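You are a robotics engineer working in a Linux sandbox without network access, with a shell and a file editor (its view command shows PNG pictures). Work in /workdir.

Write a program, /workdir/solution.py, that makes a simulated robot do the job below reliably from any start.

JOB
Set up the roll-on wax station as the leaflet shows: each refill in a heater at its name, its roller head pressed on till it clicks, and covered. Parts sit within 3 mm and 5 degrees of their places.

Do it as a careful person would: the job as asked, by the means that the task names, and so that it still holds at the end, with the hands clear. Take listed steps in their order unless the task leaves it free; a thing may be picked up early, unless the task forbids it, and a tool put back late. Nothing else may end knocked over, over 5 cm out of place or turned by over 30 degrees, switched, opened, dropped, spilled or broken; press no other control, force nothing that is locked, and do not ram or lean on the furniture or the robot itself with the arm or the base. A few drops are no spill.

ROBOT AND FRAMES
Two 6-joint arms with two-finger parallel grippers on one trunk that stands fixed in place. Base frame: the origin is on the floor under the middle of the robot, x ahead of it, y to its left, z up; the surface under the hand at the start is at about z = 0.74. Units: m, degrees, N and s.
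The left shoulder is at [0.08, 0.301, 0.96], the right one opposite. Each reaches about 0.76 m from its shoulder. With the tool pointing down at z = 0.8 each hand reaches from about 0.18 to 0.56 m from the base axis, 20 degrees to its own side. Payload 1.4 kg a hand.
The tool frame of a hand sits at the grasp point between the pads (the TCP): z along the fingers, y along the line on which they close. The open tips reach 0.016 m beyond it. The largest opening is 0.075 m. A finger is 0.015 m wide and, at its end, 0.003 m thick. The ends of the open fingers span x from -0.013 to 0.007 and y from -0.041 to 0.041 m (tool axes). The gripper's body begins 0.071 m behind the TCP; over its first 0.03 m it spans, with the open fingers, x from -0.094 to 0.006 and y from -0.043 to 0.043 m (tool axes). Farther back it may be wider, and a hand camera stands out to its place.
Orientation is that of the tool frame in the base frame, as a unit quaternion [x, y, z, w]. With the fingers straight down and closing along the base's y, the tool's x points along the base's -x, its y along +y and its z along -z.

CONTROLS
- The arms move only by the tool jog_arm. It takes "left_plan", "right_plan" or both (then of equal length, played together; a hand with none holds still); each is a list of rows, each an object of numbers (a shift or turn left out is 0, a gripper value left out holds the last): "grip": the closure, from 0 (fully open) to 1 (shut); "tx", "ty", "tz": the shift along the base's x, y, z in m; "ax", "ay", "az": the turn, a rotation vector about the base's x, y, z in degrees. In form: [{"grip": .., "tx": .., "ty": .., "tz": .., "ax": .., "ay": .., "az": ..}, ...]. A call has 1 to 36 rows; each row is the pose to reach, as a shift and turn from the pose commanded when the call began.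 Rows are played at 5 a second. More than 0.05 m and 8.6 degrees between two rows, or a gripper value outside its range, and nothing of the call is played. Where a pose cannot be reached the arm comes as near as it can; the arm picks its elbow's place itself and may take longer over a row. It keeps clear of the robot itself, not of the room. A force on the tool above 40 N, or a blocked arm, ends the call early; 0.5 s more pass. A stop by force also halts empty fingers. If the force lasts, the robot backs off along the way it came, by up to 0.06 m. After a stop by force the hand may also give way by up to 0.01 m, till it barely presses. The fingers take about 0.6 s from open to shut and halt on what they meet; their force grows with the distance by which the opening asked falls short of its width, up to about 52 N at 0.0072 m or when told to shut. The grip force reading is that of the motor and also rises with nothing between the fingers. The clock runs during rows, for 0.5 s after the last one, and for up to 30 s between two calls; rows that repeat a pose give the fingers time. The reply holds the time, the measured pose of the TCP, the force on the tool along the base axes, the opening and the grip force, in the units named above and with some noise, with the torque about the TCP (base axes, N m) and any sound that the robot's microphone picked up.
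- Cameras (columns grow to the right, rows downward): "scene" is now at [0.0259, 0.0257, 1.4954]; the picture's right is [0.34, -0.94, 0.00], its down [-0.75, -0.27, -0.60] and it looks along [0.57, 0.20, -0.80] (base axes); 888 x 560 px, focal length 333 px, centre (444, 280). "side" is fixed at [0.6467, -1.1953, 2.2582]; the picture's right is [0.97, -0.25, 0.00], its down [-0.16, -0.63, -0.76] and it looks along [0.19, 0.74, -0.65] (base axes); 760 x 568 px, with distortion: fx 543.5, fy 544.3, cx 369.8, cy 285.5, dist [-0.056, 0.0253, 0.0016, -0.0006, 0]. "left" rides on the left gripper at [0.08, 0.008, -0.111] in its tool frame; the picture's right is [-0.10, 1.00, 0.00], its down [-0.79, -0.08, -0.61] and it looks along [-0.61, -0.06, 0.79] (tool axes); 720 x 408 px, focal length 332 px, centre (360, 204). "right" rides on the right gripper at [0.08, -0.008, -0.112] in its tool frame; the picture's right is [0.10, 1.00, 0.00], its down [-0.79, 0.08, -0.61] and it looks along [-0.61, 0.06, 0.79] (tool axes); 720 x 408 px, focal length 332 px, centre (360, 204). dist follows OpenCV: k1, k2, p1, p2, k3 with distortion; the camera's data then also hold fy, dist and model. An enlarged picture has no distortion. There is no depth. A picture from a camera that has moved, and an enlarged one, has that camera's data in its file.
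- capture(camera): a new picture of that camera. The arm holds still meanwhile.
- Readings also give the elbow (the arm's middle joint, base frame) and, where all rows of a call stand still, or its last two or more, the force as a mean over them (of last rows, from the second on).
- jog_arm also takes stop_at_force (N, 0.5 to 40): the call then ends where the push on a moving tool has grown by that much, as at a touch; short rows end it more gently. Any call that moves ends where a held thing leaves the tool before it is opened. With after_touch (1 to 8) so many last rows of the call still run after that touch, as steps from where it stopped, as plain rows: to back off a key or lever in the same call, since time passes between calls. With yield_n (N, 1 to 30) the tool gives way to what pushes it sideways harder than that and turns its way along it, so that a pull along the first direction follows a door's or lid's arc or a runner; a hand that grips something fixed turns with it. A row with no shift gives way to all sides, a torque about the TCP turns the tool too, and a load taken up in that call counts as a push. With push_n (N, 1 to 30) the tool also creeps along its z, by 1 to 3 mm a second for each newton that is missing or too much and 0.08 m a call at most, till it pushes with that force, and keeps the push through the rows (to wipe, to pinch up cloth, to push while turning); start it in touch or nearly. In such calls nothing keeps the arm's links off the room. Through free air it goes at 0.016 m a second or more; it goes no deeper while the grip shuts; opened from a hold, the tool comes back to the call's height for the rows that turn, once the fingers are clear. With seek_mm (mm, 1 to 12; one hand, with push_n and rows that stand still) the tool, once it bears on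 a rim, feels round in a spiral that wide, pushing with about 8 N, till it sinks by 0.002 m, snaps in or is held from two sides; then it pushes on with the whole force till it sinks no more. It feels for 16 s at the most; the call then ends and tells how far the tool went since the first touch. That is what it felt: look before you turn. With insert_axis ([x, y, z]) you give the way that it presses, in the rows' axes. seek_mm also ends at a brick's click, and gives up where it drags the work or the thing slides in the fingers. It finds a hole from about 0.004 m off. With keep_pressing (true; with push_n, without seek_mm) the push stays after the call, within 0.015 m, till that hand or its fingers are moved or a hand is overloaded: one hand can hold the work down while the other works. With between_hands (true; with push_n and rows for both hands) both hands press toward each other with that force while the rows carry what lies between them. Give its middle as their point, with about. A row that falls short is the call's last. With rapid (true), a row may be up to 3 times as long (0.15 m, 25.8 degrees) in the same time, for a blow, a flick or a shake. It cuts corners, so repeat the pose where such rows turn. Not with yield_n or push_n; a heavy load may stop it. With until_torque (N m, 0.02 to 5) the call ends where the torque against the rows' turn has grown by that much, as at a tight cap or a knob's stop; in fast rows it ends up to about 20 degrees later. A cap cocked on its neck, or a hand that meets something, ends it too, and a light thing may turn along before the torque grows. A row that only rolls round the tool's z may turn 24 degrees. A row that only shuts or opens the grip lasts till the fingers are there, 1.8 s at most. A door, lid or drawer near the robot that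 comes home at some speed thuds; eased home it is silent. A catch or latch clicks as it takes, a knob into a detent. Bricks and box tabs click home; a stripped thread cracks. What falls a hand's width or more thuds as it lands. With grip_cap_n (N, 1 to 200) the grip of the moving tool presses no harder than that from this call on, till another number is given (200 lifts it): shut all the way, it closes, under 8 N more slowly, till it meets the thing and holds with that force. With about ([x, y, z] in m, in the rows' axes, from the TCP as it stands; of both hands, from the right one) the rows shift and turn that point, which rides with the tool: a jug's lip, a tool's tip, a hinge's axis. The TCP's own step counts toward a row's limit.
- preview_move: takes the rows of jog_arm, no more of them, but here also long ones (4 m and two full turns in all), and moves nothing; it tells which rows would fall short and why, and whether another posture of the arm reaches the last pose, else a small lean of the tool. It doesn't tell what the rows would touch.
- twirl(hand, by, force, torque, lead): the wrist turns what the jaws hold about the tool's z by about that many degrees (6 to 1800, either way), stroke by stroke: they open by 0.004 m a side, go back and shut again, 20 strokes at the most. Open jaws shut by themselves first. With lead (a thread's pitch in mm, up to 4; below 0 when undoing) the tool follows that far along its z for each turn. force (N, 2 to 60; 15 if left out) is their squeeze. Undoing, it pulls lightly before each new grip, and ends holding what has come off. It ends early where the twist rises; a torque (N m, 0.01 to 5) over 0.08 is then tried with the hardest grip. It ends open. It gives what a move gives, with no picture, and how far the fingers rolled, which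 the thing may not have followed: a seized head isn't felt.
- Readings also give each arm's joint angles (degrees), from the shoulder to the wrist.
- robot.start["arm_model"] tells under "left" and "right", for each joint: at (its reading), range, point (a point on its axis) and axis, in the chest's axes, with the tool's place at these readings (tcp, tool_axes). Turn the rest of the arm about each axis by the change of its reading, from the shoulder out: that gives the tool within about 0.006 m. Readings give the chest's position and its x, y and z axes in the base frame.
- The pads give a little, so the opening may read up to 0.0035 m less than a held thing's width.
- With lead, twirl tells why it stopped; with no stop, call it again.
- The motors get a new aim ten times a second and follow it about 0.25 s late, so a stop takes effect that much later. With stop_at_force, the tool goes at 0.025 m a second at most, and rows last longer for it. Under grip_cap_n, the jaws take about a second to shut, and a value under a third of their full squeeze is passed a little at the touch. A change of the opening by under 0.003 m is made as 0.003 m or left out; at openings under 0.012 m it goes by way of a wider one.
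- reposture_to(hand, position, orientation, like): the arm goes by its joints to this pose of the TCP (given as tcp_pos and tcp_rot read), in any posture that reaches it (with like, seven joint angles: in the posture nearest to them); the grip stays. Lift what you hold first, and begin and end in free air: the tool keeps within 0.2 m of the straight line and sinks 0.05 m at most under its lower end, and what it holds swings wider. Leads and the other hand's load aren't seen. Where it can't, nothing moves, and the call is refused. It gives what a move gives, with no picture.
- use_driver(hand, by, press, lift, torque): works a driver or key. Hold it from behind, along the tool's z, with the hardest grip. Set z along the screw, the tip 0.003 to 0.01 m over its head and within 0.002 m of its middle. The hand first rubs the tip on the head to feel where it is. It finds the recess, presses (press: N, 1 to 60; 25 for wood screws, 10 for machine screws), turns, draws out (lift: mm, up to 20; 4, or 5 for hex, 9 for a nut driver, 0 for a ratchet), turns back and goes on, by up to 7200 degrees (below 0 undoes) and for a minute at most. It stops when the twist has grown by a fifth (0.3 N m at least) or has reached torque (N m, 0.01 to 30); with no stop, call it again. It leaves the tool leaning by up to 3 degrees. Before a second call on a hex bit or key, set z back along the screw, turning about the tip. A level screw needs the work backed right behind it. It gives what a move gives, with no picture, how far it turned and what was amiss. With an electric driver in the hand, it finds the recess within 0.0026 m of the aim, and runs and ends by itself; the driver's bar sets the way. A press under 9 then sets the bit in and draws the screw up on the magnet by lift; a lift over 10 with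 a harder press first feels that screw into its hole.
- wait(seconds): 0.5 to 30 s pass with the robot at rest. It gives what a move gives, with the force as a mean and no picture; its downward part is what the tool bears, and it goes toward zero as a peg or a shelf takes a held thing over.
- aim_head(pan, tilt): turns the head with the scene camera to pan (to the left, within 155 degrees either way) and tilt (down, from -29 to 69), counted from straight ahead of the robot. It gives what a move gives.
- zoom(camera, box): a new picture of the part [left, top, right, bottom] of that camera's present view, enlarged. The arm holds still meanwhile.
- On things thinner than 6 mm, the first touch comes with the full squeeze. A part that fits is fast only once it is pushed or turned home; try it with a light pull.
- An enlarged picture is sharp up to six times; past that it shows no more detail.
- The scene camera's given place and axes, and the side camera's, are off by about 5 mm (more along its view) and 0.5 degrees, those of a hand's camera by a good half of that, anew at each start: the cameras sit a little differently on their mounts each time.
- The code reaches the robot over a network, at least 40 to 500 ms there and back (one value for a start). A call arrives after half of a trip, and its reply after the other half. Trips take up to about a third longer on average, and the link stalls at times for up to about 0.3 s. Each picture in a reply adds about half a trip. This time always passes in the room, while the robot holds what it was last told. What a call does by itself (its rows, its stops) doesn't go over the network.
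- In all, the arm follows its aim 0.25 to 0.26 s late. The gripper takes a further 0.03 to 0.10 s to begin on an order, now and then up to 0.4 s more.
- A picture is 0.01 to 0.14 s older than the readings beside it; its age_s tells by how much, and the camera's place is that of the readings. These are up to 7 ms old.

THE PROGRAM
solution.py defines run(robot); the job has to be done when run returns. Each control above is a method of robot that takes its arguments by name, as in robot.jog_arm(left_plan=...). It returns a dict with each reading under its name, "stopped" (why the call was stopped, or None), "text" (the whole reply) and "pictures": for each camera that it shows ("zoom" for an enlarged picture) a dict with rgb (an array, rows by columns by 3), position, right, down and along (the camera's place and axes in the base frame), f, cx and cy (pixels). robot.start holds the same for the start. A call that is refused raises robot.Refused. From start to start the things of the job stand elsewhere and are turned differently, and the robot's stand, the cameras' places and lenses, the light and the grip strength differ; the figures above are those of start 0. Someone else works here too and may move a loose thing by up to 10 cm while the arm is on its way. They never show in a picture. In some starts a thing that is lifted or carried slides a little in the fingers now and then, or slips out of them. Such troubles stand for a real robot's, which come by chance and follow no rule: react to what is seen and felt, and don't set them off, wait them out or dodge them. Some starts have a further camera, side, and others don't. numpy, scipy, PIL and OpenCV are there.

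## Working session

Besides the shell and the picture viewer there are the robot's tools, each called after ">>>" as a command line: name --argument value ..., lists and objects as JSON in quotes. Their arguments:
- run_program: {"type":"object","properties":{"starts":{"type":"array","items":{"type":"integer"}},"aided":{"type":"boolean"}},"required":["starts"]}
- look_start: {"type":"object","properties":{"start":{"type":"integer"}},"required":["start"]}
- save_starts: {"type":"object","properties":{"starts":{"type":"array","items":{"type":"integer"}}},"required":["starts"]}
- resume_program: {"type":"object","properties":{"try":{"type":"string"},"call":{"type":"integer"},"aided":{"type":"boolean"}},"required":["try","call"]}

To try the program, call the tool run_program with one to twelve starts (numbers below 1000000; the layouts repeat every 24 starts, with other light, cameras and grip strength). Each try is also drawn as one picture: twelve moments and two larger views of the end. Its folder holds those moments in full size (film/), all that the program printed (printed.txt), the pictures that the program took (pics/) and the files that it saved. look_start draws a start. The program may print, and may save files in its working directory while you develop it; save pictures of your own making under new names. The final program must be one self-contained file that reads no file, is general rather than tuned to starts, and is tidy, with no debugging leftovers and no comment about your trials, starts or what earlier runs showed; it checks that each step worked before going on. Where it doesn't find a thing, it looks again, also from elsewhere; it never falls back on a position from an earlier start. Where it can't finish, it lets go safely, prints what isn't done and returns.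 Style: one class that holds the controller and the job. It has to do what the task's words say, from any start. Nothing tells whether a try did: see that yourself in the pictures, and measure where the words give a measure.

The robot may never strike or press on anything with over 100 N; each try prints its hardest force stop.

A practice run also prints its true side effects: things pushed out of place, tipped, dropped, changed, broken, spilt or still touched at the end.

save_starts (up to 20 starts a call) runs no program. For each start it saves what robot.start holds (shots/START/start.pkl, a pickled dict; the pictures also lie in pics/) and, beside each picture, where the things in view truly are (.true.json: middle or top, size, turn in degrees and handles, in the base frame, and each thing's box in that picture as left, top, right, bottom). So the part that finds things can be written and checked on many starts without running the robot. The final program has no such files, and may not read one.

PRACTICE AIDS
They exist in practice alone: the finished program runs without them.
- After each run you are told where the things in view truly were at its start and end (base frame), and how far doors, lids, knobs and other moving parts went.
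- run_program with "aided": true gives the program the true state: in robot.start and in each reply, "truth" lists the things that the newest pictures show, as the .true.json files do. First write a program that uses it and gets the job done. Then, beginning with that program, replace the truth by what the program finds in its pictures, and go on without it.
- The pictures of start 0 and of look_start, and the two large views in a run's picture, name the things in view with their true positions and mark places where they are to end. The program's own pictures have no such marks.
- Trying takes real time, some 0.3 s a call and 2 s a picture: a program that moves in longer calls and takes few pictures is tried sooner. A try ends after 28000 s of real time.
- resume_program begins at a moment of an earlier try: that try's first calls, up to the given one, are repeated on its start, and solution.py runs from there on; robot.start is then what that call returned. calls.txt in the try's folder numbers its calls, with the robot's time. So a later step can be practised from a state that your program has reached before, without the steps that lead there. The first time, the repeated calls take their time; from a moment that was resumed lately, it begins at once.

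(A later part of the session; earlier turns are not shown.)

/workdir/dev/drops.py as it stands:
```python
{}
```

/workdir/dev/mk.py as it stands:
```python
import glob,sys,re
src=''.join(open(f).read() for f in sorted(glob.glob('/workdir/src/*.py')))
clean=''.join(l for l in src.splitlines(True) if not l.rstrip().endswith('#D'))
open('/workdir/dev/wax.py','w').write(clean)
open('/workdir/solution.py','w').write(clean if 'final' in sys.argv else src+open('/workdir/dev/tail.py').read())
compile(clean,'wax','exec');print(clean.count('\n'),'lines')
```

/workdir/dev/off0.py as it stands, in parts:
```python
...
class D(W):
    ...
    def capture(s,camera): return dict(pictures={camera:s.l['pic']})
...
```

View /workdir/runs/045_start17/film.png

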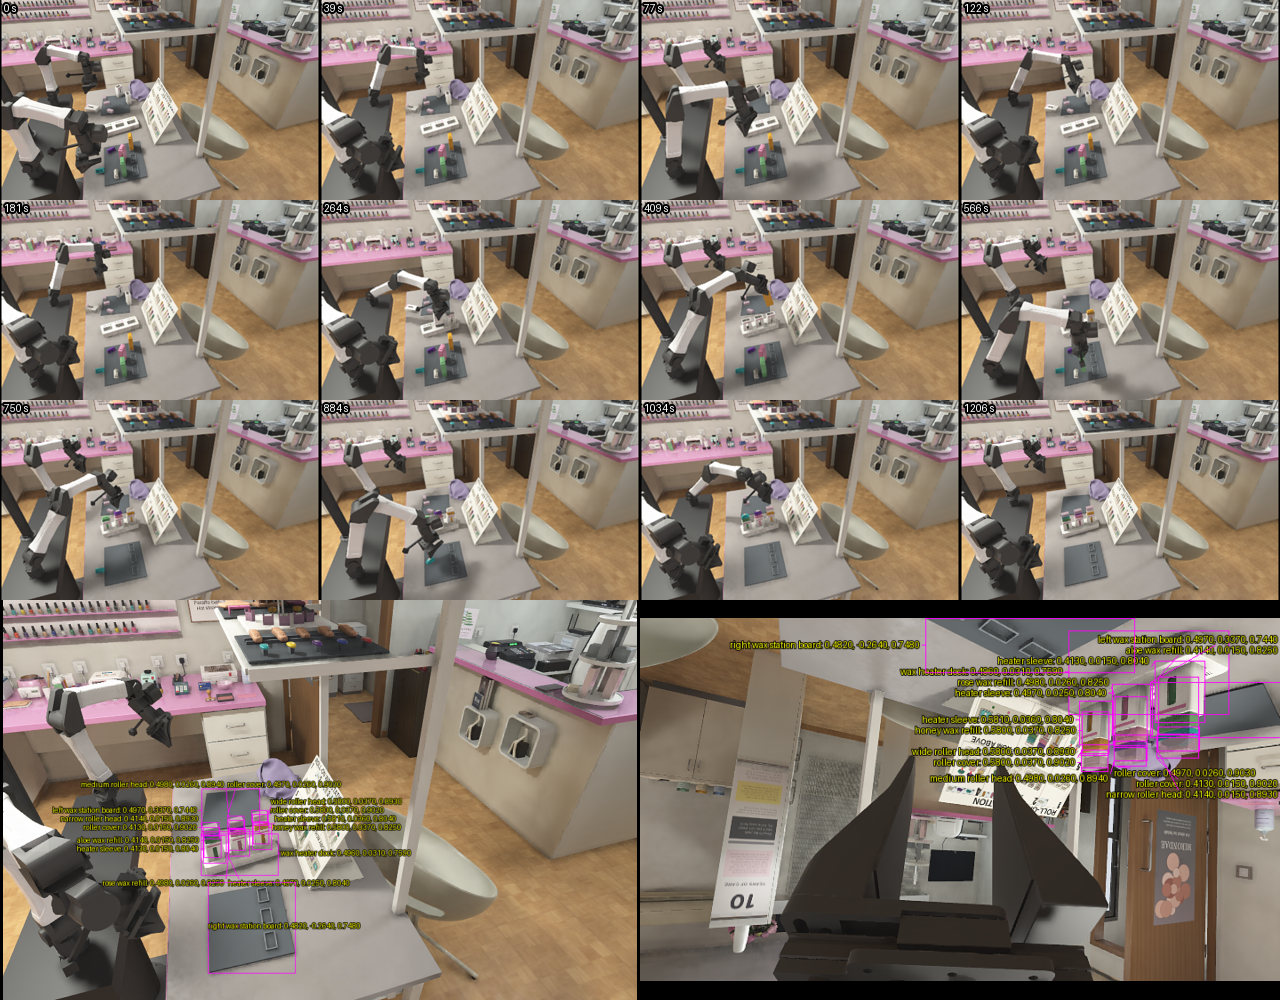

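View /workdir/runs/045_start15/film.png

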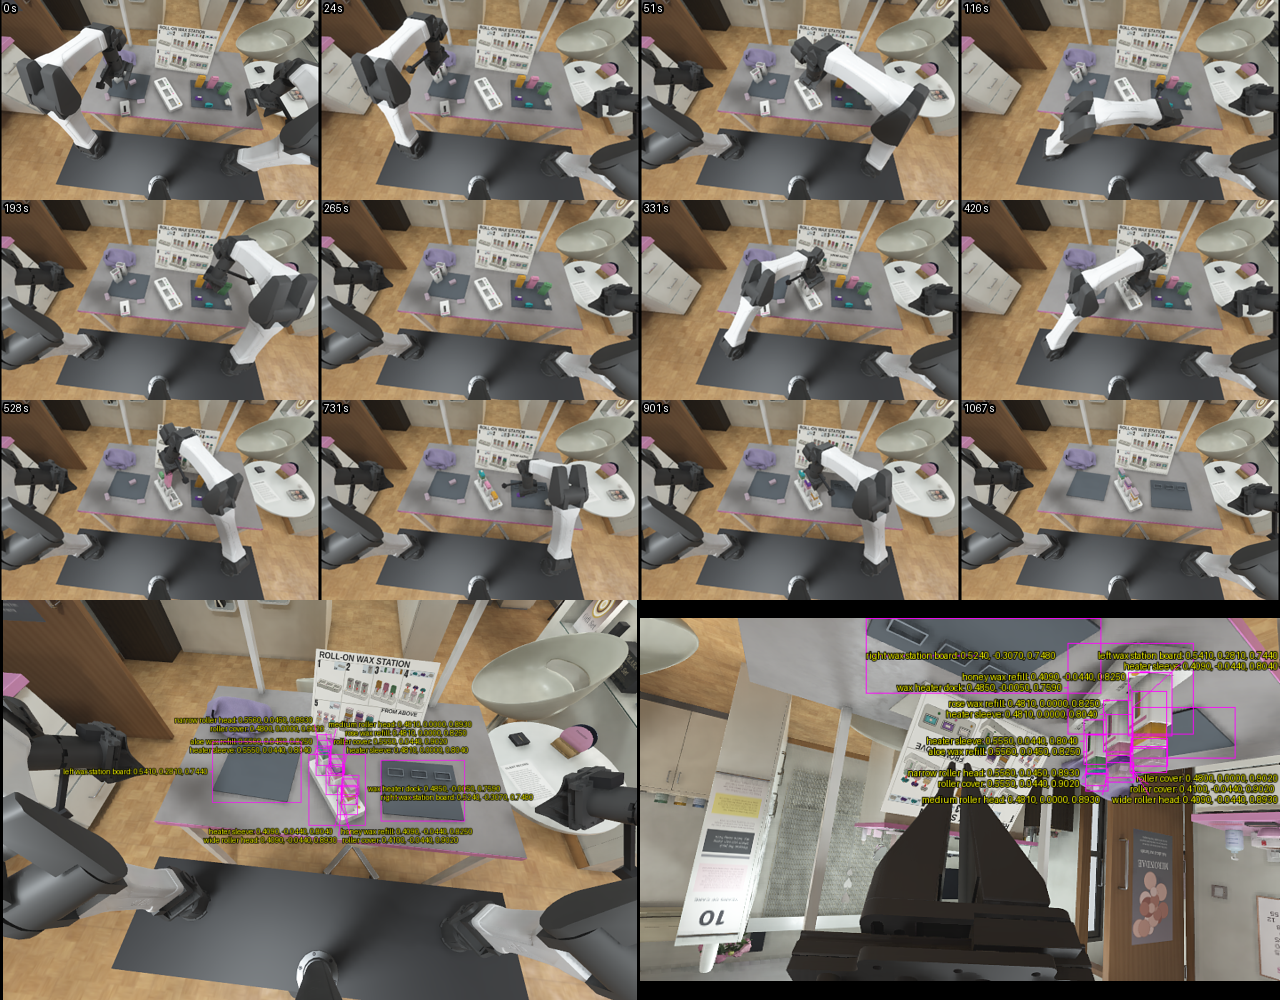

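```bash
cd /workdir && cat src/f_motion.py
```

```text
    # Moving

    def call(self, control, **arguments):
        """Uses a control and takes in its readings."""
        try:
            reply = getattr(self.robot, control)(**arguments)
        except self.robot.Refused as refusal:
            raise Setback(f"the robot refused: {refusal}") from refusal
        self.clicked |= any(sound in str(reply.get("heard")) for sound in ("snap", "click"))
        for arm in self.arms:
            if f"{arm.name}_tcp_pos" in reply:
                self.take_reading(arm, self.read_tool(arm.name, reply))
                arm.opening, arm.angles = reply[f"{arm.name}_gripper_width"], reply[f"{arm.name}_joint angles"]
        return reply

    @staticmethod
    def read_tool(hand, reply):
        return pose(Rotation.from_quat(reply[f"{hand}_tcp_rot"]).as_matrix(), reply[f"{hand}_tcp_pos"])

    def take_reading(self, arm, tool):
        joints = inverse(inv(arm.base) @ tool)[0]
        kept = np.exp(-abs(joints - arm.joints).max() / FADING)
        slots = arm.slots[REMAINDER]
        arm.error[REMAINDER] *= kept
        self.covariance[slots] *= kept[:, None]
        self.covariance[:, slots] *= kept
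        self.covariance[slots, slots] += (1 - kept ** 2) * ARM_DOUBT[REMAINDER] ** 2
        arm.joints = joints

    def solve(self, arm, tool):
        """The readings at which the true tool has that pose, and their distance from the limits."""
        joints, margin = inverse(inv(self.shoulder(arm, arm.error)) @ tool)
        joints = joints - deviation(joints, 0, arm.error)
        return joints, np.minimum(margin, np.minimum(joints - LOWEST, HIGHEST - joints).min(-1))

    def play(self, arm, commands, opening=None, **options):
        """Plays joint commands as rows, with more rows where the steps would be too long; then sets the opening."""
        path = np.vstack([arm.command, commands])
        while True:
            steps = offset(forward(path[1:]), forward(path[:-1]))
            long = np.flatnonzero((norm(steps[:, :3], axis=1) > 0.048) | (norm(steps[:, 3:], axis=1) > radians(8.3)))
            if not len(long):
                break
            path = np.insert(path, long + 1, (path[long] + path[long + 1]) / 2, 0)
        for first in range(1, len(path), 35):
            batch = path[first:first + 35]
            rows = [dict(zip(("tx", "ty", "tz", "ax", "ay", "az"), np.r_[row[:3], np.degrees(row[3:])].tolist()))
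                    for row in offset(forward(batch), forward(arm.command))]
            if opening is not None and first + 35 >= len(path):
                rows.append(dict(rows[-1], grip=float(np.clip(1 - opening / OPENING, 0, 1))))
            reply = self.call("jog_arm", **{f"{arm.name}_plan": rows}, **options)
            self.played(arm, path[first - 1:first + 35], reply)  #D
            arm.command = batch[-1]
            for each in self.arms if reply["stopped"] else ():
                each.command = each.joints.copy()
            arm.adrift |= bool(reply["stopped"]) or "out of reach" in reply["text"]
            if arm.load and ("left the tool" in (reply["stopped"] or "") or arm.opening < arm.held_width - 0.006):
                part = self.unload(arm)
                part.lost = True
                raise Setback(f"the {part.kind} has slipped from the fingers")
            if reply["stopped"]:
                raise Setback(f"the {arm.name} arm was {reply['stopped']}")
        return reply

    def anchor(self, arm):
        """Sends an arm that was stopped to where it is, so that its commanded pose is known again."""
        if arm.adrift:
            self.play(self.other(arm), [self.other(arm).joints])
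            joints, tool = arm.joints, arm.base @ forward(arm.joints)
            reply = self.call("reposture_to", hand=arm.name, position=tool[:3, 3].tolist(), like=list(arm.angles),
                              orientation=Rotation.from_matrix(tool[:3, :3]).as_quat().tolist())
            self.note("anchored", np.degrees(arm.joints - joints), reply["text"][:60])  #D
            arm.adrift = bool(reply["stopped"])
            arm.command = (arm.joints if arm.adrift else joints).copy()

    def unload(self, arm):
        """Takes what the hand held to stay where it is."""
        part, arm.load = arm.load, None
        self.detach(part)
        return part

    def detach(self, part):
        self.put(part, None, self.where(part))
        self.loosen(part, self.wobble(part, None, 3, 3))

    def follow(self, arm, path, start=None, **options):
        """Leads the joints along a path, each with the head start that its friction takes."""
        lead, commands = np.clip((arm.command - arm.joints) / FRICTION, -1, 1), []
        last = arm.joints if start is None else start
        for joints in path:
            lead = np.clip(lead + (joints - last) / radians(0.1), -1, 1)
            commands.append(joints + lead * FRICTION)
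            last = joints
        return self.play(arm, commands, **options)

    def balls(self, arm, joints, opening):
        """Centres and radii of balls that cover the arm and its hand."""
        links = frames(joints + deviation(joints, 0, arm.error))
        base, hand = self.shoulder(arm, arm.error), hand_balls(round(opening, 3))
        centres, radii = arm_balls(links)
        return apply(base, np.concatenate([apply(links[-1], hand[:, :3]), centres], -2)), np.r_[hand[:, 3], radii]

    def floors(self):
        """The table and the boards, as boxes: (pose of the middle, half the size)."""
        return [TABLE_TOP] + [(board.local @ frame, half) for board in self.find("board")
                              for frame, half in board.shape.boxes]

    def obstacles(self, without=()):
        """Everything else to keep clear of, as boxes."""
        boxes = ROOM + [UNSEEN_PARTS] * self.searching + [UNSEEN_LEAFLET] * self.missing("leaflet")
        for thing in self.things:
            if thing not in without and thing.parent not in self.arms and thing.kind != "board":
                place = self.where(thing)
                boxes = boxes + [(place @ frame, half) for frame, half in thing.shape.boxes]
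        return boxes

    def clearance(self, arm, joints, opening, boxes, planned=False):
        """For each of these postures, now or as planned for later, the gaps to the floors, the arms and each box."""
        centres, radii = self.balls(arm, joints, opening)
        floors = self.floors()
        gaps = gaps_to(floors + boxes, centres, radii)
        if arm.load and not planned:
            skins = apply(self.true_tool(arm, joints) @ arm.load.local, arm.load.shape.skin)
            gaps = np.minimum(gaps, gaps_to(floors + boxes, skins))
        camera = centres[:, len(hand_balls(0)) - 1, None]
        own = (norm(camera - centres[:, -12:-3], axis=-1) - radii[-12:-3]).min(1) - 0.02
        other = self.other(arm)
        theirs, their_radii = self.balls(other, other.rest if planned else other.joints, other.opening)
        near = norm(centres[:, radii > 0.012, None] - theirs[their_radii > 0.012], axis=-1)
        near = (near - their_radii[their_radii > 0.012]).min((1, 2)) - 0.08
        return np.c_[gaps[:, :len(floors)].min(1), own, near, gaps[:, len(floors):]]

    def route(self, arm, goal):
        """A free path of the joints to the goal, raised at its ends where need be, or None."""
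        boxes, ends = self.obstacles(), np.array([arm.joints, goal])
        gaps = self.clearance(arm, ends, arm.opening, boxes)
        lifted = ends
        for height in (0.02, 0.04, 0.06):
            joints, margin = inverse(shift(0, 0, height) @ forward(ends))
            lifted = np.where(margin[:, None] > 0, joints, lifted)
        raised = [ends, lifted] + [lifted + radians([0, -back, fold, 0, 0, 0])
                                   for back, fold in ((7, 0), (16, 0), (28, 5), (42, 20))]
        best, least = None, 0.02
        for first, second in sorted(np.ndindex(6, 6), key=sum):
            corners = np.array([ends[0], raised[min(first, 1)][0], raised[first][0], raised[second][1],
                                raised[min(second, 1)][1], goal]).clip(LOWEST + 0.01, HIGHEST - 0.01)
            path = np.concatenate([np.linspace(a, b, 12) for a, b in zip(corners, corners[1:])])
            steps = offset(forward(path[1:]), forward(path[:-1]))
            way = np.r_[0, np.cumsum(np.maximum(norm(steps[:, :3], axis=1), norm(steps[:, 3:], axis=1) * 0.3))]
            share = np.linspace(0, 1, int(way[-1] / 0.03) + 3)[1:]
            share = way[-1] * share - min(way[-1], 0.3) * 0.11 * np.sin(2 * np.pi * share)
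            path = np.transpose([np.interp(share, way, column) for column in path.T])
            needed = np.minimum(gaps[0] + 0.1 * share[:, None], gaps[1] + 0.1 * (way[-1] - share[:, None]))
            found = self.clearance(arm, path, arm.opening, boxes)
            short = (np.minimum(needed, 0.03) - 0.005 - found).max()
            if short <= 0:
                return path
            if short < least and (found > np.minimum(gaps.min(0), 0.006) - 2 * MM).all():
                best, least = path, short
        return best

    def travel(self, arm, goal, **options):
        path = self.route(arm, goal)
        if path is None:
            raise Setback(f"the {arm.name} arm finds no free way")
        self.follow(arm, path, **options)

    def park(self, arm):
        if abs(arm.joints - arm.rest).max() > radians(6):
            self.travel(arm, arm.rest)

    def aim(self, arm, point, reach, earlier, slant=0):
        """Takes the hand's camera to a free place above the point, away from the earlier ones, and adds it to them."""
        around, steep, spin = np.reshape(np.meshgrid(radians(np.arange(0, 360, 20)), radians([12, 24, 36, 48, 58]),
                                                     radians(np.arange(0, 360, 20))), (3, -1))
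        cameras = (pose(place=point) @ turn(2, around) @ turn(1, steep) @ shift(0, 0, reach) @ DOWN @ turn(2, spin)
                   @ turn(0, radians(-18)))
        joints, margin = self.solve(arm, cameras @ inv(arm.camera.local))
        cost = abs(steep - radians(slant)) + 0.25 * abs(joints - arm.joints).max(1) + 0.2 * abs(joints[:, 4:]).sum(1)
        for place in earlier:
            cost += 1.5 * np.exp(-(norm(cameras[:, :3, 3] - place, axis=1) / (0.45 * reach)) ** 2)
        usable = np.flatnonzero(margin > radians(4))
        if len(usable):
            usable = usable[self.clearance(arm, joints[usable], arm.opening, self.obstacles()).min(1) > 0.035]
        for choice in usable[np.argsort(cost[usable])][:8]:
            path = self.route(arm, joints[choice])
            if path is not None:
                self.follow(arm, path, opening=None if arm.load else 0.004)
                earlier.append(self.where(arm.camera)[:3, 3])
                return True
        return False

    def glide(self, arm, tools, step=0.012, **options):
        """Moves the true tool in straight lines through these poses."""
        path, last = [], self.true_tool(arm, arm.joints)
        for tool in tools:
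            motion = offset(tool, last)
            count = int(max(norm(motion[:3]), norm(motion[3:]) * 0.2) / step) + 1
            path.append(between(last, tool, np.arange(1, count + 1) / count))
            last = tool
        joints, margin = self.solve(arm, np.concatenate(path))
        if margin.min() < radians(-4):
            raise Setback(f"the {arm.name} arm does not reach")
        return self.follow(arm, joints, **options)

    def lift(self, arm, height):
        """Raises the tool straight up as far as the arm reaches, and the rest of that height from the shoulder."""
        tools = shift(0, 0, np.linspace(0, height, 9)[1:]) @ self.where(arm)
        reached = np.cumprod(self.solve(arm, tools)[1] > 0.01).sum()
        if reached:
            self.glide(arm, [tools[reached - 1]])
        if reached < 6:
            self.follow(arm, arm.joints - np.outer(np.arange(1, 9 - reached) * height / 4, np.eye(6)[1]))

    def lift_clear(self, arm):
        """Raises what the hand holds until it is free of all that it stood in."""
        heights = np.arange(0.05, 0.14, 0.02)
        skins = apply(shift(0, 0, heights) @ self.where(arm.load), arm.load.shape.skin)
        self.lift(arm, heights[np.argmax(gaps_to(self.obstacles(), skins).min(1).clip(None, 0.008))])

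    def settle(self, arm, tool, tolerance, point=(0, 0, 0), tries=4):
        """Works off what friction has left of the way, till the point of the tool is within the tolerance."""
        for _ in range(tries):
            miss = apply(tool, np.array([point])) - apply(self.where(arm), np.array([point]))
            if (abs(miss) < np.array(tolerance) * MM).all():
                break
            wanted, margin = self.solve(arm, tool)
            error, lag = wanted - arm.joints, arm.command - arm.joints
            if margin < radians(-4) or norm(miss) > 0.025:
                raise Setback(f"the {arm.name} arm does not reach")
            push = np.where(error * lag > 0, np.maximum(abs(lag), FRICTION), FRICTION)
            self.play(arm, [np.where(abs(error) > radians(0.12), wanted + np.sign(error) * push, arm.command)])

    def grip(self, arm, opening, squeeze=200):
        return self.play(arm, [arm.command], opening=opening, grip_cap_n=squeeze)
```

```bash
cd /workdir && cat dev/resume.txt 2>/dev/null; python3 dev/mk.py; cat dev/tail.py | head -120
```

```text
/workdir/runs/034_start81/st/0140.pkl /workdir/dev/x7.py
2001 lines


# ---- development harness
import pickle, time, traceback, os, sys
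np.set_printoptions(precision=1, suppress=True, linewidth=220)
def _kind(n):
    for k in ('dock','sleeve','cover','board','leaflet'):
        if k in n and 'gift' not in n: return k
    for k in ('wide','medium','narrow'):
        if k in n: return k+' head'
    if 'refill' in n: return n.split()[0]+' refill'
DROPS=[]
if os.path.exists('/workdir/dev/drops.py') and 'start' in os.getcwd(): DROPS=eval(open('/workdir/dev/drops.py').read()).get(int(os.getcwd().split('start')[-1].split('_')[0]),[])
class Dev(WaxStation):
    calls=0;clock=0;last=None;log=None
    def note(self,*a,loud=False):
        line='[%d %.0fs] '%(self.calls,self.clock)+' '.join('%.1f'%x if isinstance(x,float) else str(x) for x in a)
        if loud or not Dev.log: print(line,flush=True)
        if Dev.log: Dev.log.write(line+'\n');Dev.log.flush()
    def call(self,control,**k):
        r=super().call(control,**k);self.calls+=1;self.clock=r.get('clock',0)
        if r['stopped']: self.note('STOP',r['stopped'][:110],loud=True)
        snd=[l for l in r['text'].split('\n') if any(w in l for w in('sound','click','thud','short','heard'))]
        if snd: self.note('TEXT',snd,{k:v for k,v in r.items() if 'heard' in k})
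        return r
    def play(self,arm,commands,opening=None,**o):
        who=[f.name for f in traceback.extract_stack(limit=5)]
        if arm.load and 'go_above' in who and len(commands)>8:
            hit=[x for x in DROPS if x[0] in arm.load.kind and x[2] in who]
            if hit:
                DROPS.remove(hit[0]);n=max(1,int(len(commands)*hit[0][1]));self.note('PRACTICE DROP',hit[0],loud=True)
                super().play(arm,commands[:n],opening=arm.opening+.012);super().play(arm,[arm.command]*3,opening=0)
        return super().play(arm,commands,opening,**o)
    def pick(self,step):
        super().pick(step);part,arm=step.part,step.arm;foot=self.where(part)[:3,3]
        if step.skew: self.note('PINCHED',np.degrees(step.skew),step.width/MM,arm.opening/MM,untwist(inv(PADS)@part.local@step.grasp@PADS)*np.repeat([1000,57],3),self.truth_of(part),loud=True)
        for x in [x for x in DROPS if x[0] in part.kind and x[2]=='dock' and step.final][:1]:
            DROPS.remove(x);dock=self.find('dock')[0];dock.local=shift(*x[1][:2],0)@dock.local@turn(2,radians(x[1][2]));self.note('PRACTICE DOCK SHIFT',x,loud=True)
        hit=[x for x in DROPS if x[0] in part.kind and x[2]=='tip' and norm((foot-arm.base[:3,3])[:2])>x[3] and self.where(part)[2,2]>.9]
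        if hit:
            DROPS.remove(hit[0]);radial=unit((foot-arm.base[:3,3])*[1,1,0])
            self.glide(arm,[pose(place=foot-.03*UP)@twist(np.r_[0,0,0,radial*radians(hit[0][1])])@pose(place=-foot)@self.where(arm)])
            self.unload(arm);self.grip(arm,OPENING);self.lift(arm,.08);part.lost=True;raise Setback('PRACTICE TIP')
    def played(self,arm,path,r):
        n=arm.name
        if Dev.log: pickle.dump(dict(n=self.calls,arm=n,path=path,q=arm.joints,load=arm.load and arm.load.kind,F=r[n+'_ft_force'],T=r[n+'_torque'],mean=r.get(n+'_mean force'),stopped=r['stopped'],who=[f.name for f in traceback.extract_stack(limit=6)][:-2],t=r['clock']),open('plays.pkl','ab'))
    def photograph(self,arm,thing=None):
        self.flush();p=super().photograph(arm,thing);self.calls+=1;p.n=self.calls;p.data=self.robot.picture;p.tried=[];p.fits=[];self.last=p
        if Dev.log: self.save('pic',dict(data=p.data,arm=arm.name,neutral=p.neutral,truth=self.robot.truth_now))
        return p
    def fit(self,picture,thing,slack=0,leeway=None):
        f=super().fit(picture,thing,slack,leeway)
        if f and leeway is None: picture.tried.append((thing,f))
        return f
    def accept(self,picture,thing,fit):
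        super().accept(picture,thing,fit);picture.fits.append((thing,fit))
    def flush(self):
        p=self.last;self.last=None
        if p is None or not Dev.log: return
        os.makedirs('ov',exist_ok=True);cv2.imwrite('ov/%04d.jpg'%p.n,self.overlay(p)[...,::-1])
        Dev.log.write('      pic %d %s: '%(p.n,p.arm.name)+'; '.join('%s%s %.2f/%.2f/%.1f'%('+' if any(f is g for _,g in p.fits) else '',t.kind[:4],f.support,f.shown,f.surprise) for t,f in p.tried+[x for x in p.fits if not any(x[1] is y[1] for y in p.tried)] if f.shown>.25)+'\n')
        pickle.dump(dict(n=p.n,arm=p.arm.name,q=p.state[0],cmd=p.state[1],load=p.state[2],mount=p.arm.mount,truth=p.state[3],fits=[(t.kind,f.view,f.doubt,f.support,f.shown,held) for (t,f),held in zip(p.fits,[t.kind==p.state[2] for t,f in p.fits])]),open('fits.pkl','ab'))
    def overlay(self,p):
        im=p.data['rgb'].copy();ok=[t for t,f in p.fits]
        for t,f in p.fits+list({id(t):(t,f) for t,f in p.tried if not any(t is u for u in ok)}.values()):
            good=any(t is u for u in ok)
            for q,e in zip(f.pixels,f.each): cv2.circle(im,(int(q[0]*16),int(q[1]*16)),9,((0,255,0) if good else (255,255,0)) if e>.5 else (255,0,0),-1,cv2.LINE_AA,4)
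            if not good: cv2.putText(im,'%s %.2f %.2f %.1f'%(t.kind[:6],f.support,f.shown,f.surprise),tuple(f.pixels.mean(0).astype(int).tolist()),0,.4,(255,255,0))
        return im
    def truth_of(self,part):
        c=apply(self.where(part),part.shape.middle[None])[0];T=[t for t in self.robot.truth_now if _kind(t['name'])==part.kind]
        if not T: return ''
        t=min(T,key=lambda t:norm(c-t['centre']));return 'T%s y%.0f t%.0f'%(t['centre'],t['yaw'],t['tilt'])
    def foot(self,tag,part,seat,step):
        f=untwist(inv(self.where(seat.parent)@seat.local)@self.where(part)@step.flip);arm=step.arm
        self.note('  ',tag,f[:3]/MM,np.degrees(f[3:]),'lag',np.degrees(arm.command-arm.joints),self.truth_of(part))
    def survey(self):
        super().survey();self.note('survey: missing',[k for k in KINDS if self.missing(k)],'cpu',time.process_time())
    def save(self,folder='st',extra=None):
        if not Dev.log: return
        if extra: p=self.last;p.state=(p.arm.joints.copy(),p.arm.command.copy(),p.arm.load and p.arm.load.kind,extra['truth'])
        else: self.flush()
        os.makedirs(folder,exist_ok=True);d={k:v for k,v in self.__dict__.items() if k not in('robot','last','run','survey')};d['extra']=extra
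        sh={id(v):k for k,v in SHAPES.items()}
        class P(pickle.Pickler):
            def persistent_id(s,o): return sh.get(id(o))
        P(open(folder+'/%04d.pkl'%self.calls,'wb')).dump(d)
    def restore(self,path):
        class U(pickle.Unpickler):
            def persistent_load(s,k): return SHAPES[k]
        self.__dict__.update(U(open(path,'rb')).load())
        for a in self.arms:
            if len(a.error)==30: a.error=np.insert(a.error,24,[0,0,0]);a.slots=np.insert(a.slots,24,self.new_slots(np.eye(3)*9e-8))
    def plan(self,parts,seat):
        self.save();s=super().plan(parts,seat)
        self.note('plan',s.part.kind,np.round(self.where(s.part)[:3,3]*100),'up %.1f'%self.where(s.part)[2,2],s.arm.name,'FINAL' if s.final else 'stage %s'%np.round(s.place[:3,3]*100),'cost %.1f w%.0f'%(s.cost,s.width*1000),
            'tilt pick %.0f put %.0f'%tuple(np.degrees(np.arccos(-np.clip((P@s.grasp)[2,2],-1,1)))*-np.sign((P@s.grasp)[2,0]) for P in(self.where(s.part),s.place@s.flip)));return s
class Tap:
    def __init__(s,r): s.r=r;s.start=r.start;s.Refused=r.Refused;s.truth_now=[]
    def __getattr__(s,k):
        f=getattr(s.r,k)
        def g(**a):
            r=f(**a);s.truth_now=r.get('truth') or s.truth_now
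            if r.get('pictures'): s.picture=list(r['pictures'].values())[-1]
            return r
        return g
def run(robot):
    tap=Tap(robot);Dev.log=open('log.txt','w')
    if robot.start.get('clock',1)>0:
        how=open('/workdir/dev/resume.txt').read().split();d=Dev.__new__(Dev);d.robot=tap;d.restore(how[0]);d.survey=lambda:None;exec(open('/workdir/dev/patch_old.py').read(),globals());patch(d)
        if len(how)>1: d.run=lambda:exec(open(how[1]).read(),dict(globals(),d=d))
    else: d=Dev(tap)
    try: d.run()
    except Exception: d.note(traceback.format_exc(limit=-3)[-400:],loud=True)
    d.flush();d.note('end',[len(s) for s in d.stacks],'cpu',time.process_time(),loud=True)
```

```bash
cd /workdir && cat src/g_plan.py; sed -n 140,200p solution.py
```

```text
    # Planning

    def strain(self, arm, tools, opening, boxes, lenient=False):
        """How awkward each of these tool poses is for want of reach or room; infinite where it cannot be taken."""
        joints, margin = self.solve(arm, tools)
        least_margin, least_gap = (radians(-4), -4 * MM) if lenient else (radians(1.5), 0)
        cost = np.full(len(tools), np.inf)
        lowest = (apply(tools, hand_balls(0)[:, :3])[..., 2] - hand_balls(0)[:, 3]).min(1)
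        possible = np.flatnonzero((margin > least_margin) & (lowest > TABLE - 2 * MM))
        for first in range(0, len(possible), 200):
            some = possible[first:first + 200]
            gaps = self.clearance(arm, joints[some], opening, boxes, planned=True)
            gap, reach = gaps[:, 1:].min(1), np.degrees(margin[some])
            value = 0.1 * joints[some, 4] ** 2
            for left, wanted, weight in ((reach, 15, 1), (reach, 5, 4), (gap, 0.02, 1), (gap, 0.006, 4)):
                value += weight * np.maximum(1 - left / wanted, 0) ** 2
            cost[some] = np.where((gap > least_gap) & (gaps[:, 0] > -2 * MM), value, np.inf)
        return cost

    def rate(self, arm, holds, places, boxes, lift=0.05, spare=0.014):
        """The cost of each hold on a part at each of these places, with the fingers opened by the spare."""
        tools = places[:, None] @ holds.tools
        cost = np.full(tools.shape[:2], np.inf)
        usable = (tools[..., 2, 2] < 0.3) & (abs(tools[..., 2, 1]) < 0.4)
        usable[usable] = self.solve(arm, shift(0, 0, lift) @ tools[usable])[1] > radians(2)
        for width in np.unique(holds.widths):
            some = usable & (holds.widths == width)
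            cost[some] = self.strain(arm, tools[some], min(width + spare, OPENING), boxes)
        return cost + 0.4 * np.arccos(-tools[..., 2, 2].clip(-1, 1)) ** 2 + 2 * abs(tools[..., 2, 1])

    def table_grasps(self, part, places, holds=grasps):
        """For both arms, the cost of each grasp of the part at each of these places on the table."""
        return np.array([self.rate(arm, holds(part.kind), places, self.obstacles([part])) for arm in self.arms])

    def free_spots(self, part):
        """Level places amid the boards and the dock, well away from the table's edge, to set the part down."""
        others = [thing for thing in self.things if thing is not part and thing.parent is None]
        grid = np.stack(np.meshgrid(np.arange(0.3, 0.6, 0.01), np.arange(-0.5, 0.5, 0.01), [TABLE]), -1).reshape(-1, 3)
        ground = np.vstack([apply(thing.local, thing.shape.corners) for thing in others
                            if thing.kind in ("board", "dock")])
        outline, radius = hull(ground[:, :2]), norm(part.shape.half[:2])
        inland = -(grid[:, :2] @ outline[:, :2].T + outline[:, 2]).max(1)
        level = inland > 0.01
        for board in self.find("board"):
            beyond = (abs(apply(inv(board.local), grid)) - board.shape.half)[:, :2].max(1)
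            level &= (abs(beyond) > radius + 0.006) & ((beyond > 0) | (grid[:, 0] < board.local[0, 3] - 0.005))
            grid[beyond < 0, 2] += 2 * board.shape.half[2]
        boxes = [(thing.local @ frame, half) for thing in others if thing.kind != "board"
                 for frame, half in thing.shape.boxes]
        room = gaps_to(boxes, grid[:, None] + 0.01 * UP).min(1)
        merit = np.minimum(room, 0.11) + np.minimum(inland, 1.5 * part.shape.half[2]) - 0.1 * abs(grid[:, 1])
        merit[~level | (room < radius + 0.02)] = -1
        spots = []
        while len(spots) < 7 and merit.max(initial=-1) > -1:
            spots.append(grid[merit.argmax()])
            merit[norm(grid - spots[-1], axis=1) < 0.08] = -1
        return spots

    def stagings(self, part):
        """Poses in which the part can be let go on the table, and the index of the pose in which each ends.

        One that is in the hand already may sit there in any way, and has more of them.
        """
        shape, leans = part.shape, [np.eye(4)]
        if shape.half[2] < shape.half[0]:
            leans += [turn(axis, radians(lean)) for axis in range(1 + bool(part.parent)) for lean in (-28, -14, 14, 28)]
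        sides = {(0, roll) for roll in look_up(GRIPS, part.kind).rolls} | set(ANY_SIDE[2:] if part.parent else ())
        ways = [(turn(2, yaw) @ lean, -count) for yaw in radians(np.arange(0, 180, 30))
                for count, lean in enumerate(leans)]
        ways += [(turn(2, yaw) @ turn(axis, radians(angle)), 0) for yaw in radians(np.arange(0, 360, 45))
                 for axis, angle in sorted(sides)]
        places = resting(shape, self.free_spots(part), np.array([way for way, _ in ways]))
        return places, np.arange(len(places)) + np.resize([end for _, end in ways], len(places))

    def loose_grasps(self, part, holds):
        """For both arms, the cost of each of these holds on a part where it lies."""
        sunk = -gaps_to(self.floors(), apply(part.local, part.shape.corners)[None]).min()
        return self.table_grasps(part, shift(0, 0, [max(sunk, 0)]) @ part.local, holds)[:, 0]

    def first_grasps(self, part):
        """For both arms, the cost of each grasp of the part where it is now."""
        if part.parent is None:
            return self.loose_grasps(part, grasps) + part.penalty
        apart = grasp_distances(part.kind, inv(part.local))
        return np.array([np.where((apart == apart.min()) & (arm is part.parent), 0, np.inf) for arm in self.arms])

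    def last_grasps(self, seat, more_boxes=()):
        """For both arms, the cost of each grasp with which a part is led in by the best corner and let go."""
        how, home, holds = seat.how, self.where(seat.parent) @ seat.local, grasps(seat.kind)
        ways = home @ np.array([entry(seat.parent.kind, corner).poses[::7] for corner in CORNERS])
        loose = [part for part in self.find(seat.kind) if not part.parent]
        around, every = (self.obstacles(loose + touched) + list(more_boxes) for touched in ([seat.parent], []))
        costs = []
        for arm in self.arms:
            leading = self.rate(arm, holds, ways.reshape(-1, 4, 4), around, 0, 0).reshape(*ways.shape[:2], -1)
            ending = self.rate(arm, holds, home @ shift(0, 0, [how.drop * MM]), every, (how.depth - how.drop + 25) * MM)
            costs.append((leading.max(1).min(0) + ending[0]) / 2)
        tilt = np.arccos(-holds.tools[:, 2, 2].clip(-1, 1))
        costs += 1.2 * tilt ** 2 + 10 * np.maximum(tilt - 1.35, 0) + 2.5 * np.maximum(holds.tools[:, 2, 0], 0) ** 3
        return costs + 0.2 * (holds.widths > holds.widths.min())

    def plan(self, parts, seat):
        """The best next step that brings one of the parts to the seat: straight there, or by way of the table."""
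        holds, goal = grasps(seat.kind), self.where(seat.parent) @ seat.local
        finish = self.last_grasps(seat) + seat.penalty
        starts = [self.first_grasps(part) for part in parts]
        if np.min(starts) > AWKWARD:
            step = min(map(self.fetching, parts), key=lambda each: each.cost)
            if step.cost + 2 < np.min(starts):
                return step
        direct = finish[:, None] + sum(2 * arm.misses for arm in self.arms if arm.load)
        steps = [self.cheapest(part, start, direct, goal[None], True) for part, start in zip(parts, starts)]
        detour = 1.5 + 0.7 * seat.detours
        for part, start in zip(parts, starts):
            if min(step.cost for step in steps) < 1.5 + detour + 2 * (len(steps) > len(parts)):
                break
            places, ends = self.stagings(part)
            if len(places):
                tables, onward = self.table_grasps(part, places), finish
                for _ in range(3):
                    rest = (tables + np.minimum(onward, onward[:, holds.twins])[:, None]).min((0, 2))[ends]
                    rest = rest.clip(None, 40 if part.parent else np.inf)
                    putting = tables + rest[:, None] + detour
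                    onward = np.minimum(finish, putting.min(1))
                steps.append(self.cheapest(part, start, putting, places, False))
        step = min(steps, key=lambda each: each.cost)
        if not np.isfinite(step.cost):
            seat.delay += 0.5
            raise Setback(f"no grasp brings the {seat.kind} to its place")
        return step

    def fetching(self, part):
        """A step that pinches a part askew where it cannot be grasped, and lays it down where it can."""
        holds = pinches(part.kind)
        starts = self.loose_grasps(part, pinches) + 6 * holds.skews ** 2
        hand, way = np.unravel_index(starts.argmin(), starts.shape)
        turned = turn(2, radians(np.arange(0, 360, 30))) @ pose(part.local[:3, :3])
        places = resting(part.shape, self.free_spots(part), turned)
        if np.isinf(starts.min()) or not len(places):
            return Record(cost=np.inf)
        hold = Record(tools=holds.tools[[way]], widths=holds.widths[[way]])
        ends = self.rate(self.arms[hand], hold, places, self.obstacles([part]))[:, 0]
        ends += self.table_grasps(part, places).min((0, 2))
        return Record(part=part, arm=self.arms[hand], cost=max(starts.min(), ends.min()), grasp=holds.tools[way],
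                      width=holds.widths[way], skew=holds.skews[way], flip=np.eye(4), place=places[ends.argmin()],
                      final=False)

    def cheapest(self, part, starts, ends, places, final):
        holds = grasps(part.kind)
        total = starts[:, None] + np.array([ends, ends[..., holds.twins]])
        twin, hand, place, grasp = np.unravel_index(total.argmin(), total.shape)
        return Record(part=part, arm=self.arms[hand], cost=total.min(), grasp=holds.tools[grasp],
                      width=holds.widths[grasp], skew=0, flip=turn(2, np.pi * twin), place=places[place], final=final)

    upper, fore = 0.264, np.hypot(0.245, 0.06)
    bend = np.arccos(np.clip((out ** 2 + up ** 2 - upper ** 2 - fore ** 2) / (2 * upper * fore), -1, 1))
    shoulder = np.arctan2(out, up) - np.arctan2(fore * np.sin(bend), upper + fore * np.cos(bend))
    elbow = bend - np.arctan2(0.245, 0.06)
    joints = np.stack([swing, shoulder, elbow, pitch - shoulder - elbow, side, roll], -1)
    return joints, np.minimum(np.minimum(joints - LOWEST, HIGHEST - joints).min(-1), bend / 2 - 0.1)


def torques(links, point, force):
    """What a force at a point asks of each joint."""
    return np.stack([(link[..., :3, axis] * np.cross(point - link[..., :3, 3], force)).sum(-1)
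                     for link, axis in zip(links, AXES)], -1)


def strength(joints, point, direction):
    """How hard the wrist can press a point of the tool in this direction."""
    links = frames(joints)
    return WRIST_TORQUE / abs(torques(links, links[-1][..., :3, :] @ np.r_[point, 1], direction)[..., 3:]).max(-1)


def deviation(joints, lag, error):
    """How far the links stand from where the motors read them, when these lag so far behind their commands."""
    links = frames(joints)
    weight = sum(torques(links, links[j][..., :3, :] @ np.r_[place, 1], -9.8 * mass * UP) * (np.arange(6) <= j)
                 for j, place, mass in MASSES)
    load = weight - STIFFNESS * (lag - np.clip(lag, -1.5 * FRICTION, 1.5 * FRICTION))
    backlash = np.clip(lag / FRICTION, -1, 1)
    return error[..., :6] + error[..., 6:12] * load + error[..., 12:18] * backlash + error[..., 18:24]


@lru_cache(64)
def hand_balls(opening):
    """Balls (x, y, z, radius) in the tool frame that cover the fingers, the gripper and the camera."""
    profile = ((16, -1, 3, 2), (8, -8, 4, 2), (0, -15, 5, 3), (-10, -25, 8, 3), (-21, -36, 11, 4), (-33, -48, 17, 4),
               (-44, -63, 22, 4), (-53, -92, 26, 5))
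    balls = [(x, side * (opening / MM / 2 + y), z, 0) for z, edge, thickness, count in profile
             for x in np.linspace(edge, 7, count) for y in (0, thickness) for side in (1, -1)]
    balls += [(x, y, -74, 15) for x in (-81, -56, -31, -5) for y in (-32, 0, 32)]
    balls += [(-78, 0, -92, 20)] + [(-44, 0, z, 31) for z in (-105, -135, -165)]
    balls += [(x, 0, -112, 11) for x in (-5, 15, 35, 55)] + [(85, y, -121, 18) for y in (-8, 8)]
    return np.array(balls) * MM


def arm_balls(links):
    """Centres and radii of balls that cover the upper arm, the forearm and the wrist."""
    spec = ([(1, (0, 0, z), 0.042) for z in (0.06, 0.13, 0.2, 0.264)]
            + [(2, (x, 0, 0.06), 0.036) for x in (0.05, 0.1, 0.15, 0.2, 0.245)]
            + [(3, (x, 0, -0.074), 0.034) for x in (0.035, 0.07)] + [(3, (0.03, 0, -0.03), 0.034)])
    centres = np.stack([links[j][..., :3, :] @ np.r_[place, 1] for j, place, _ in spec], -2)
    return centres, np.array([radius for _, _, radius in spec])


# The things, drawn as convex solids and flat marks. Each stands on the middle of its foot.

def ring(length, width, radius, z, x=0, y=0, facets=3):
    """A rounded rectangle at the height z."""
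    angle = (np.arange(4)[:, None] + np.linspace(0, 1, facets + 1 if radius else 1)) * np.pi / 2
    signs = np.array([[[1], [-1], [-1], [1]], [[1], [1], [-1], [-1]]])
    return np.stack([x + signs[0] * (length / 2 - radius) + radius * np.cos(angle),
                     y + signs[1] * (width / 2 - radius) + radius * np.sin(angle), z + 0 * angle], -1).reshape(-1, 3)
```

>>> run_program --starts '[12,17,36]' --aided true

```text
start 12: the program ran to its end; ended at 1142 s after 639 calls; force stops 0; side effects: none; picture: runs/046_start12/film.png
truly, at the start (base frame, m): wax heater dock middle [0.513, -0.073, 0.759], turned -85.0 degrees; heater sleeve middle [0.508, 0.205, 0.798], turned -109.0 degrees; honey wax refill middle [0.587, -0.275, 0.807], turned -90.0 degrees; roller cover middle [0.554, 0.37, 0.757], turned -38.0 degrees; heater sleeve middle [0.626, 0.313, 0.798], turned -107.0 degrees; rose wax refill middle [0.587, -0.36, 0.807], turned -90.0 degrees; roller cover middle [0.405, 0.236, 0.758], turned 141.0 degrees; heater sleeve middle [0.683, 0.046, 0.785], turned 67.0 degrees; aloe wax refill middle [0.587, -0.445, 0.807], turned -90.0 degrees; roller cover middle [0.52, 0.119, 0.76], turned -16.0 degrees; wide roller head middle [0.392, -0.424, 0.751], turned 57.0 degrees; medium roller head middle [0.532, -0.333, 0.759], turned -78.0 degrees; narrow roller head middle [0.424, -0.353, 0.759], turned -72.0 degrees; left wax station board middle [0.532, 0.22, 0.744], turned -90.0 degrees; right wax station board middle [0.532, -0.36, 0.748], turned -90.0 degrees
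truly, at the end (base frame, m): wax heater dock middle [0.512, -0.072, 0.759], turned -86.0 degrees; heater sleeve middle [0.524, -0.157, 0.804], turned 95.0 degrees; honey wax refill middle [0.512, 0.013, 0.825], turned -86.0 degrees; roller cover middle [0.512, 0.014, 0.902], turned -87.0 degrees; heater sleeve middle [0.518, -0.072, 0.804], turned -85.0 degrees; rose wax refill middle [0.518, -0.073, 0.825], turned -85.0 degrees; roller cover middle [0.526, -0.158, 0.902], turned 94.0 degrees; heater sleeve middle [0.512, 0.012, 0.804], turned 94.0 degrees; aloe wax refill middle [0.525, -0.158, 0.825], turned -85.0 degrees; roller cover middle [0.517, -0.073, 0.902], turned -86.0 degrees; wide roller head middle [0.512, 0.013, 0.893], turned 93.0 degrees; medium roller head middle [0.518, -0.073, 0.893], turned 95.0 degrees; narrow roller head middle [0.525, -0.158, 0.893], turned 94.0 degrees; right wax station board middle [0.532, -0.36, 0.748], turned -90.0 degrees; left wax station board middle [0.532, 0.22, 0.744], turned -90.0 degrees
truly, parts that move: pink mailer left front ear turns from 90 (shut) to 0 (open) degrees: -0 at the start, -0 to -0 on the way, -0 at the end; pink mailer right front ear turns from 90 (shut) to 0 (open) degrees: -0 at the start, -0 to -0 on the way, -0 at the end; pink mailer front wall turns from 90 (shut) to 0 (open) degrees: 0 at the start, 0 to 0 on the way, 0 at the end
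[195 448s] PINCHED 11.3 70.0 62.4 [-3.  -1.3 -2.6 -1.3  1.1 -1.1] T[0.675, 0.048, 0.875] y69 t54
[420 782s] TROUBLE there is no room to lead the medium head in
[420 782s] SETBACK there is no room to lead the medium head in
[639 1142s] end [4, 4, 4] cpu 311.3

start 17: the program ran to its end; ended at 1044 s after 553 calls; force stops 0; side effects: none; picture: runs/046_start17/film.png
truly, at the start (base frame, m): wax heater dock middle [0.496, 0.031, 0.759], turned -173.0 degrees; heater sleeve middle [0.545, 0.456, 0.798], turned -140.0 degrees; honey wax refill middle [0.541, -0.181, 0.807], turned -93.0 degrees; roller cover middle [0.412, 0.444, 0.76], turned -85.0 degrees; heater sleeve middle [0.606, 0.32, 0.798], turned -81.0 degrees; rose wax refill middle [0.48, -0.26, 0.807], turned -117.0 degrees; roller cover middle [0.423, 0.354, 0.76], turned -175.0 degrees; heater sleeve middle [0.305, 0.312, 0.757], turned -123.0 degrees; aloe wax refill middle [0.474, -0.348, 0.807], turned 86.0 degrees; roller cover middle [0.443, 0.235, 0.76], turned 140.0 degrees; wide roller head middle [0.429, -0.346, 0.763], turned -93.0 degrees; medium roller head middle [0.415, -0.166, 0.759], turned -161.0 degrees; narrow roller head middle [0.346, -0.291, 0.753], turned 167.0 degrees; left wax station board middle [0.497, 0.337, 0.744], turned -97.0 degrees; right wax station board middle [0.482, -0.264, 0.748], turned -93.0 degrees; gift goods board middle [0.442, -0.27, 0.578], turned -90.0 degrees
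truly, at the end (base frame, m): wax heater dock middle [0.496, 0.031, 0.759], turned -173.0 degrees; heater sleeve middle [0.497, 0.025, 0.804], turned -173.0 degrees; honey wax refill middle [0.581, 0.035, 0.825], turned -173.0 degrees; roller cover middle [0.582, 0.036, 0.902], turned -172.0 degrees; heater sleeve middle [0.581, 0.035, 0.804], turned -173.0 degrees; rose wax refill middle [0.498, 0.026, 0.825], turned -172.0 degrees; roller cover middle [0.497, 0.026, 0.902], turned -173.0 degrees; heater sleeve middle [0.413, 0.015, 0.804], turned -173.0 degrees; aloe wax refill middle [0.413, 0.015, 0.825], turned 7.0 degrees; roller cover middle [0.414, 0.015, 0.902], turned -172.0 degrees; wide roller head middle [0.581, 0.035, 0.893], turned 8.0 degrees; medium roller head middle [0.498, 0.026, 0.893], turned -173.0 degrees; narrow roller head middle [0.413, 0.015, 0.893], turned 8.0 degrees; left wax station board middle [0.497, 0.337, 0.744], turned -97.0 degrees; right wax station board middle [0.482, -0.264, 0.748], turned -92.0 degrees
truly, parts that move: pink mailer front wall turns from 90 (shut) to 0 (open) degrees: 0 at the start, 0 to 0 on the way, 0 at the end; nail bar stool seat turns from 0 (shut) to 360 (open) degrees: 0 at the start, 0 to 0 on the way, 0 at the end
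[90 212s] SETBACK the sleeve lies otherwise than it seemed
[288 554s] STOP stopped in row 5 (left hand): the held thing left the tool; the commanded pose is now the measured one
[288 554s] PRESS TROUBLE the left arm was stopped in row 5 (left hand): the held thing left the tool; the commanded pose is now the measured one
[450 860s] TROUBLE there is no room to lead the cover in
[450 860s] SETBACK there is no room to lead the cover in
[553 1044s] end [4, 4, 4] cpu 135.5

start 36: the program ran to its end; ended at 1214 s after 658 calls; force stops 0; side effects: none; picture: runs/046_start36/film.png
truly, at the start (base frame, m): wax heater dock middle [0.513, -0.073, 0.759], turned -85.0 degrees; heater sleeve middle [0.508, 0.205, 0.798], turned -109.0 degrees; honey wax refill middle [0.587, -0.275, 0.807], turned -90.0 degrees; roller cover middle [0.554, 0.37, 0.757], turned -38.0 degrees; heater sleeve middle [0.626, 0.313, 0.798], turned -107.0 degrees; rose wax refill middle [0.587, -0.36, 0.807], turned -90.0 degrees; roller cover middle [0.405, 0.236, 0.758], turned 141.0 degrees; heater sleeve middle [0.683, 0.046, 0.785], turned 67.0 degrees; aloe wax refill middle [0.587, -0.445, 0.807], turned -90.0 degrees; roller cover middle [0.52, 0.119, 0.76], turned -16.0 degrees; wide roller head middle [0.392, -0.424, 0.751], turned 57.0 degrees; medium roller head middle [0.532, -0.333, 0.759], turned -78.0 degrees; narrow roller head middle [0.424, -0.353, 0.759], turned -72.0 degrees; left wax station board middle [0.532, 0.22, 0.744], turned -90.0 degrees; right wax station board middle [0.532, -0.36, 0.748], turned -90.0 degrees
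truly, at the end (base frame, m): wax heater dock middle [0.512, -0.073, 0.759], turned -86.0 degrees; heater sleeve middle [0.523, -0.157, 0.804], turned 94.0 degrees; honey wax refill middle [0.512, 0.014, 0.825], turned -85.0 degrees; roller cover middle [0.511, 0.014, 0.902], turned -85.0 degrees; heater sleeve middle [0.517, -0.073, 0.804], turned -86.0 degrees; rose wax refill middle [0.517, -0.073, 0.825], turned -86.0 degrees; roller cover middle [0.524, -0.158, 0.902], turned 94.0 degrees; heater sleeve middle [0.512, 0.013, 0.804], turned 95.0 degrees; aloe wax refill middle [0.524, -0.158, 0.825], turned -86.0 degrees; roller cover middle [0.517, -0.072, 0.902], turned -86.0 degrees; wide roller head middle [0.512, 0.014, 0.893], turned 94.0 degrees; medium roller head middle [0.517, -0.073, 0.893], turned 94.0 degrees; narrow roller head middle [0.524, -0.158, 0.893], turned 94.0 degrees; right wax station board middle [0.532, -0.36, 0.748], turned -90.0 degrees; left wax station board middle [0.532, 0.22, 0.744], turned -90.0 degrees
[610 1118s] TROUBLE the cover does not go in
[610 1118s] SETBACK the cover does not go in
[658 1214s] end [4, 4, 4] cpu 273.8
```

```bash
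cd /workdir && for r in 046_start12 046_start36; do grep -v "adopt?\|      pic" runs/$r/log.txt | grep -A6 "plan aloe" | cut -c1-200; echo; done; cat > solution.py <<'E'
def run(robot):
    r=robot.start
    print(r['text'][:900])
    r=robot.capture(camera='right')
    print([ (t['name'],t['centre'],t['yaw'],t['tilt']) for t in r.get('truth',[]) if 'aloe' in t['name']])
E
```

```text
[249 530s] plan aloe refill [ 59. -45.  75.] up 1.0 right FINAL cost 0.8 w49 tilt pick 26 put 25
[252 539s] reconsider aloe refill 0.93/0.67 m59 > 0.93/0.67 m59 c0.65 dz1.00
[261 549s] grasp [-4.4  0.3 -5.1] [ 0.1 -0.7 -0. ] 48.7
[266 554s]    hover [ -0.5 -12.7 119. ] [-1.6 -0.1  0.3] lag [ 0.2 -1.  -0.2  0.  -0.6 -0.5] T[0.514, -0.157, 0.944] y-85 t2
[273 560s]    ready [inf  0.  0. inf] [ 5.  -8.9] [ -4.1  -0.9 100.7] [8.6 5.  0.4] lag [-0.4 -0.9  0.1 -0.8  0.7 -0.2] T[0.515, -0.158, 0.925] y-84 t10
[274 566s]    blind [ 0.8 -3.6 66.2] [-1.6 -0.2 -0. ] lag [ 0.3  0.3 -0.6  0.4  0.2 -0.4] T[0.523, -0.157, 0.892] y-85 t2
[276 566s]    straight [-0.3 -1.3 66.9] [-3.9 -0.3  0.2] lag [ 0.3  0.3 -0.6  0.4  0.1 -0.3] T[0.523, -0.157, 0.892] y-85 t2

[221 485s] plan aloe refill [ 59. -44.  75.] up 1.0 right FINAL cost 0.8 w49 tilt pick 27 put 25
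[224 495s] reconsider aloe refill 0.93/0.72 m62 > 0.92/0.73 m62 c0.65 dz1.00
[232 504s] grasp [2.1 1.  6.1] [0.1 0.1 0.2] 48.7
[237 510s]    hover [ -1.4 -11.  117. ] [-1.1  0.1  0.8] lag [ 0.2 -0.9 -0.9  0.6 -0.7 -0.2] T[0.515, -0.157, 0.942] y-85 t1
[242 514s]    ready [inf  0.  0. inf] [ 5.  -8.9] [ -3.9   2.2 101.9] [9.  5.1 0.4] lag [-0.2 -1.5 -0.6 -1.2  0.6 -0.2] T[0.517, -0.158, 0.925] y-85 t10
[243 520s]    blind [ 0.5 -5.2 65.7] [-1.9  0.1  0.1] lag [ 0.4  0.2 -0.6  0.1 -0.1 -0.6] T[0.523, -0.157, 0.891] y-85 t1
[245 520s]    straight [-0.5 -0.9 65.8] [-0.2 -0.4  0.3] lag [ 0.4  0.3 -0.6  0.2 -0.1 -0.6] T[0.523, -0.157, 0.891] y-85 t1
```

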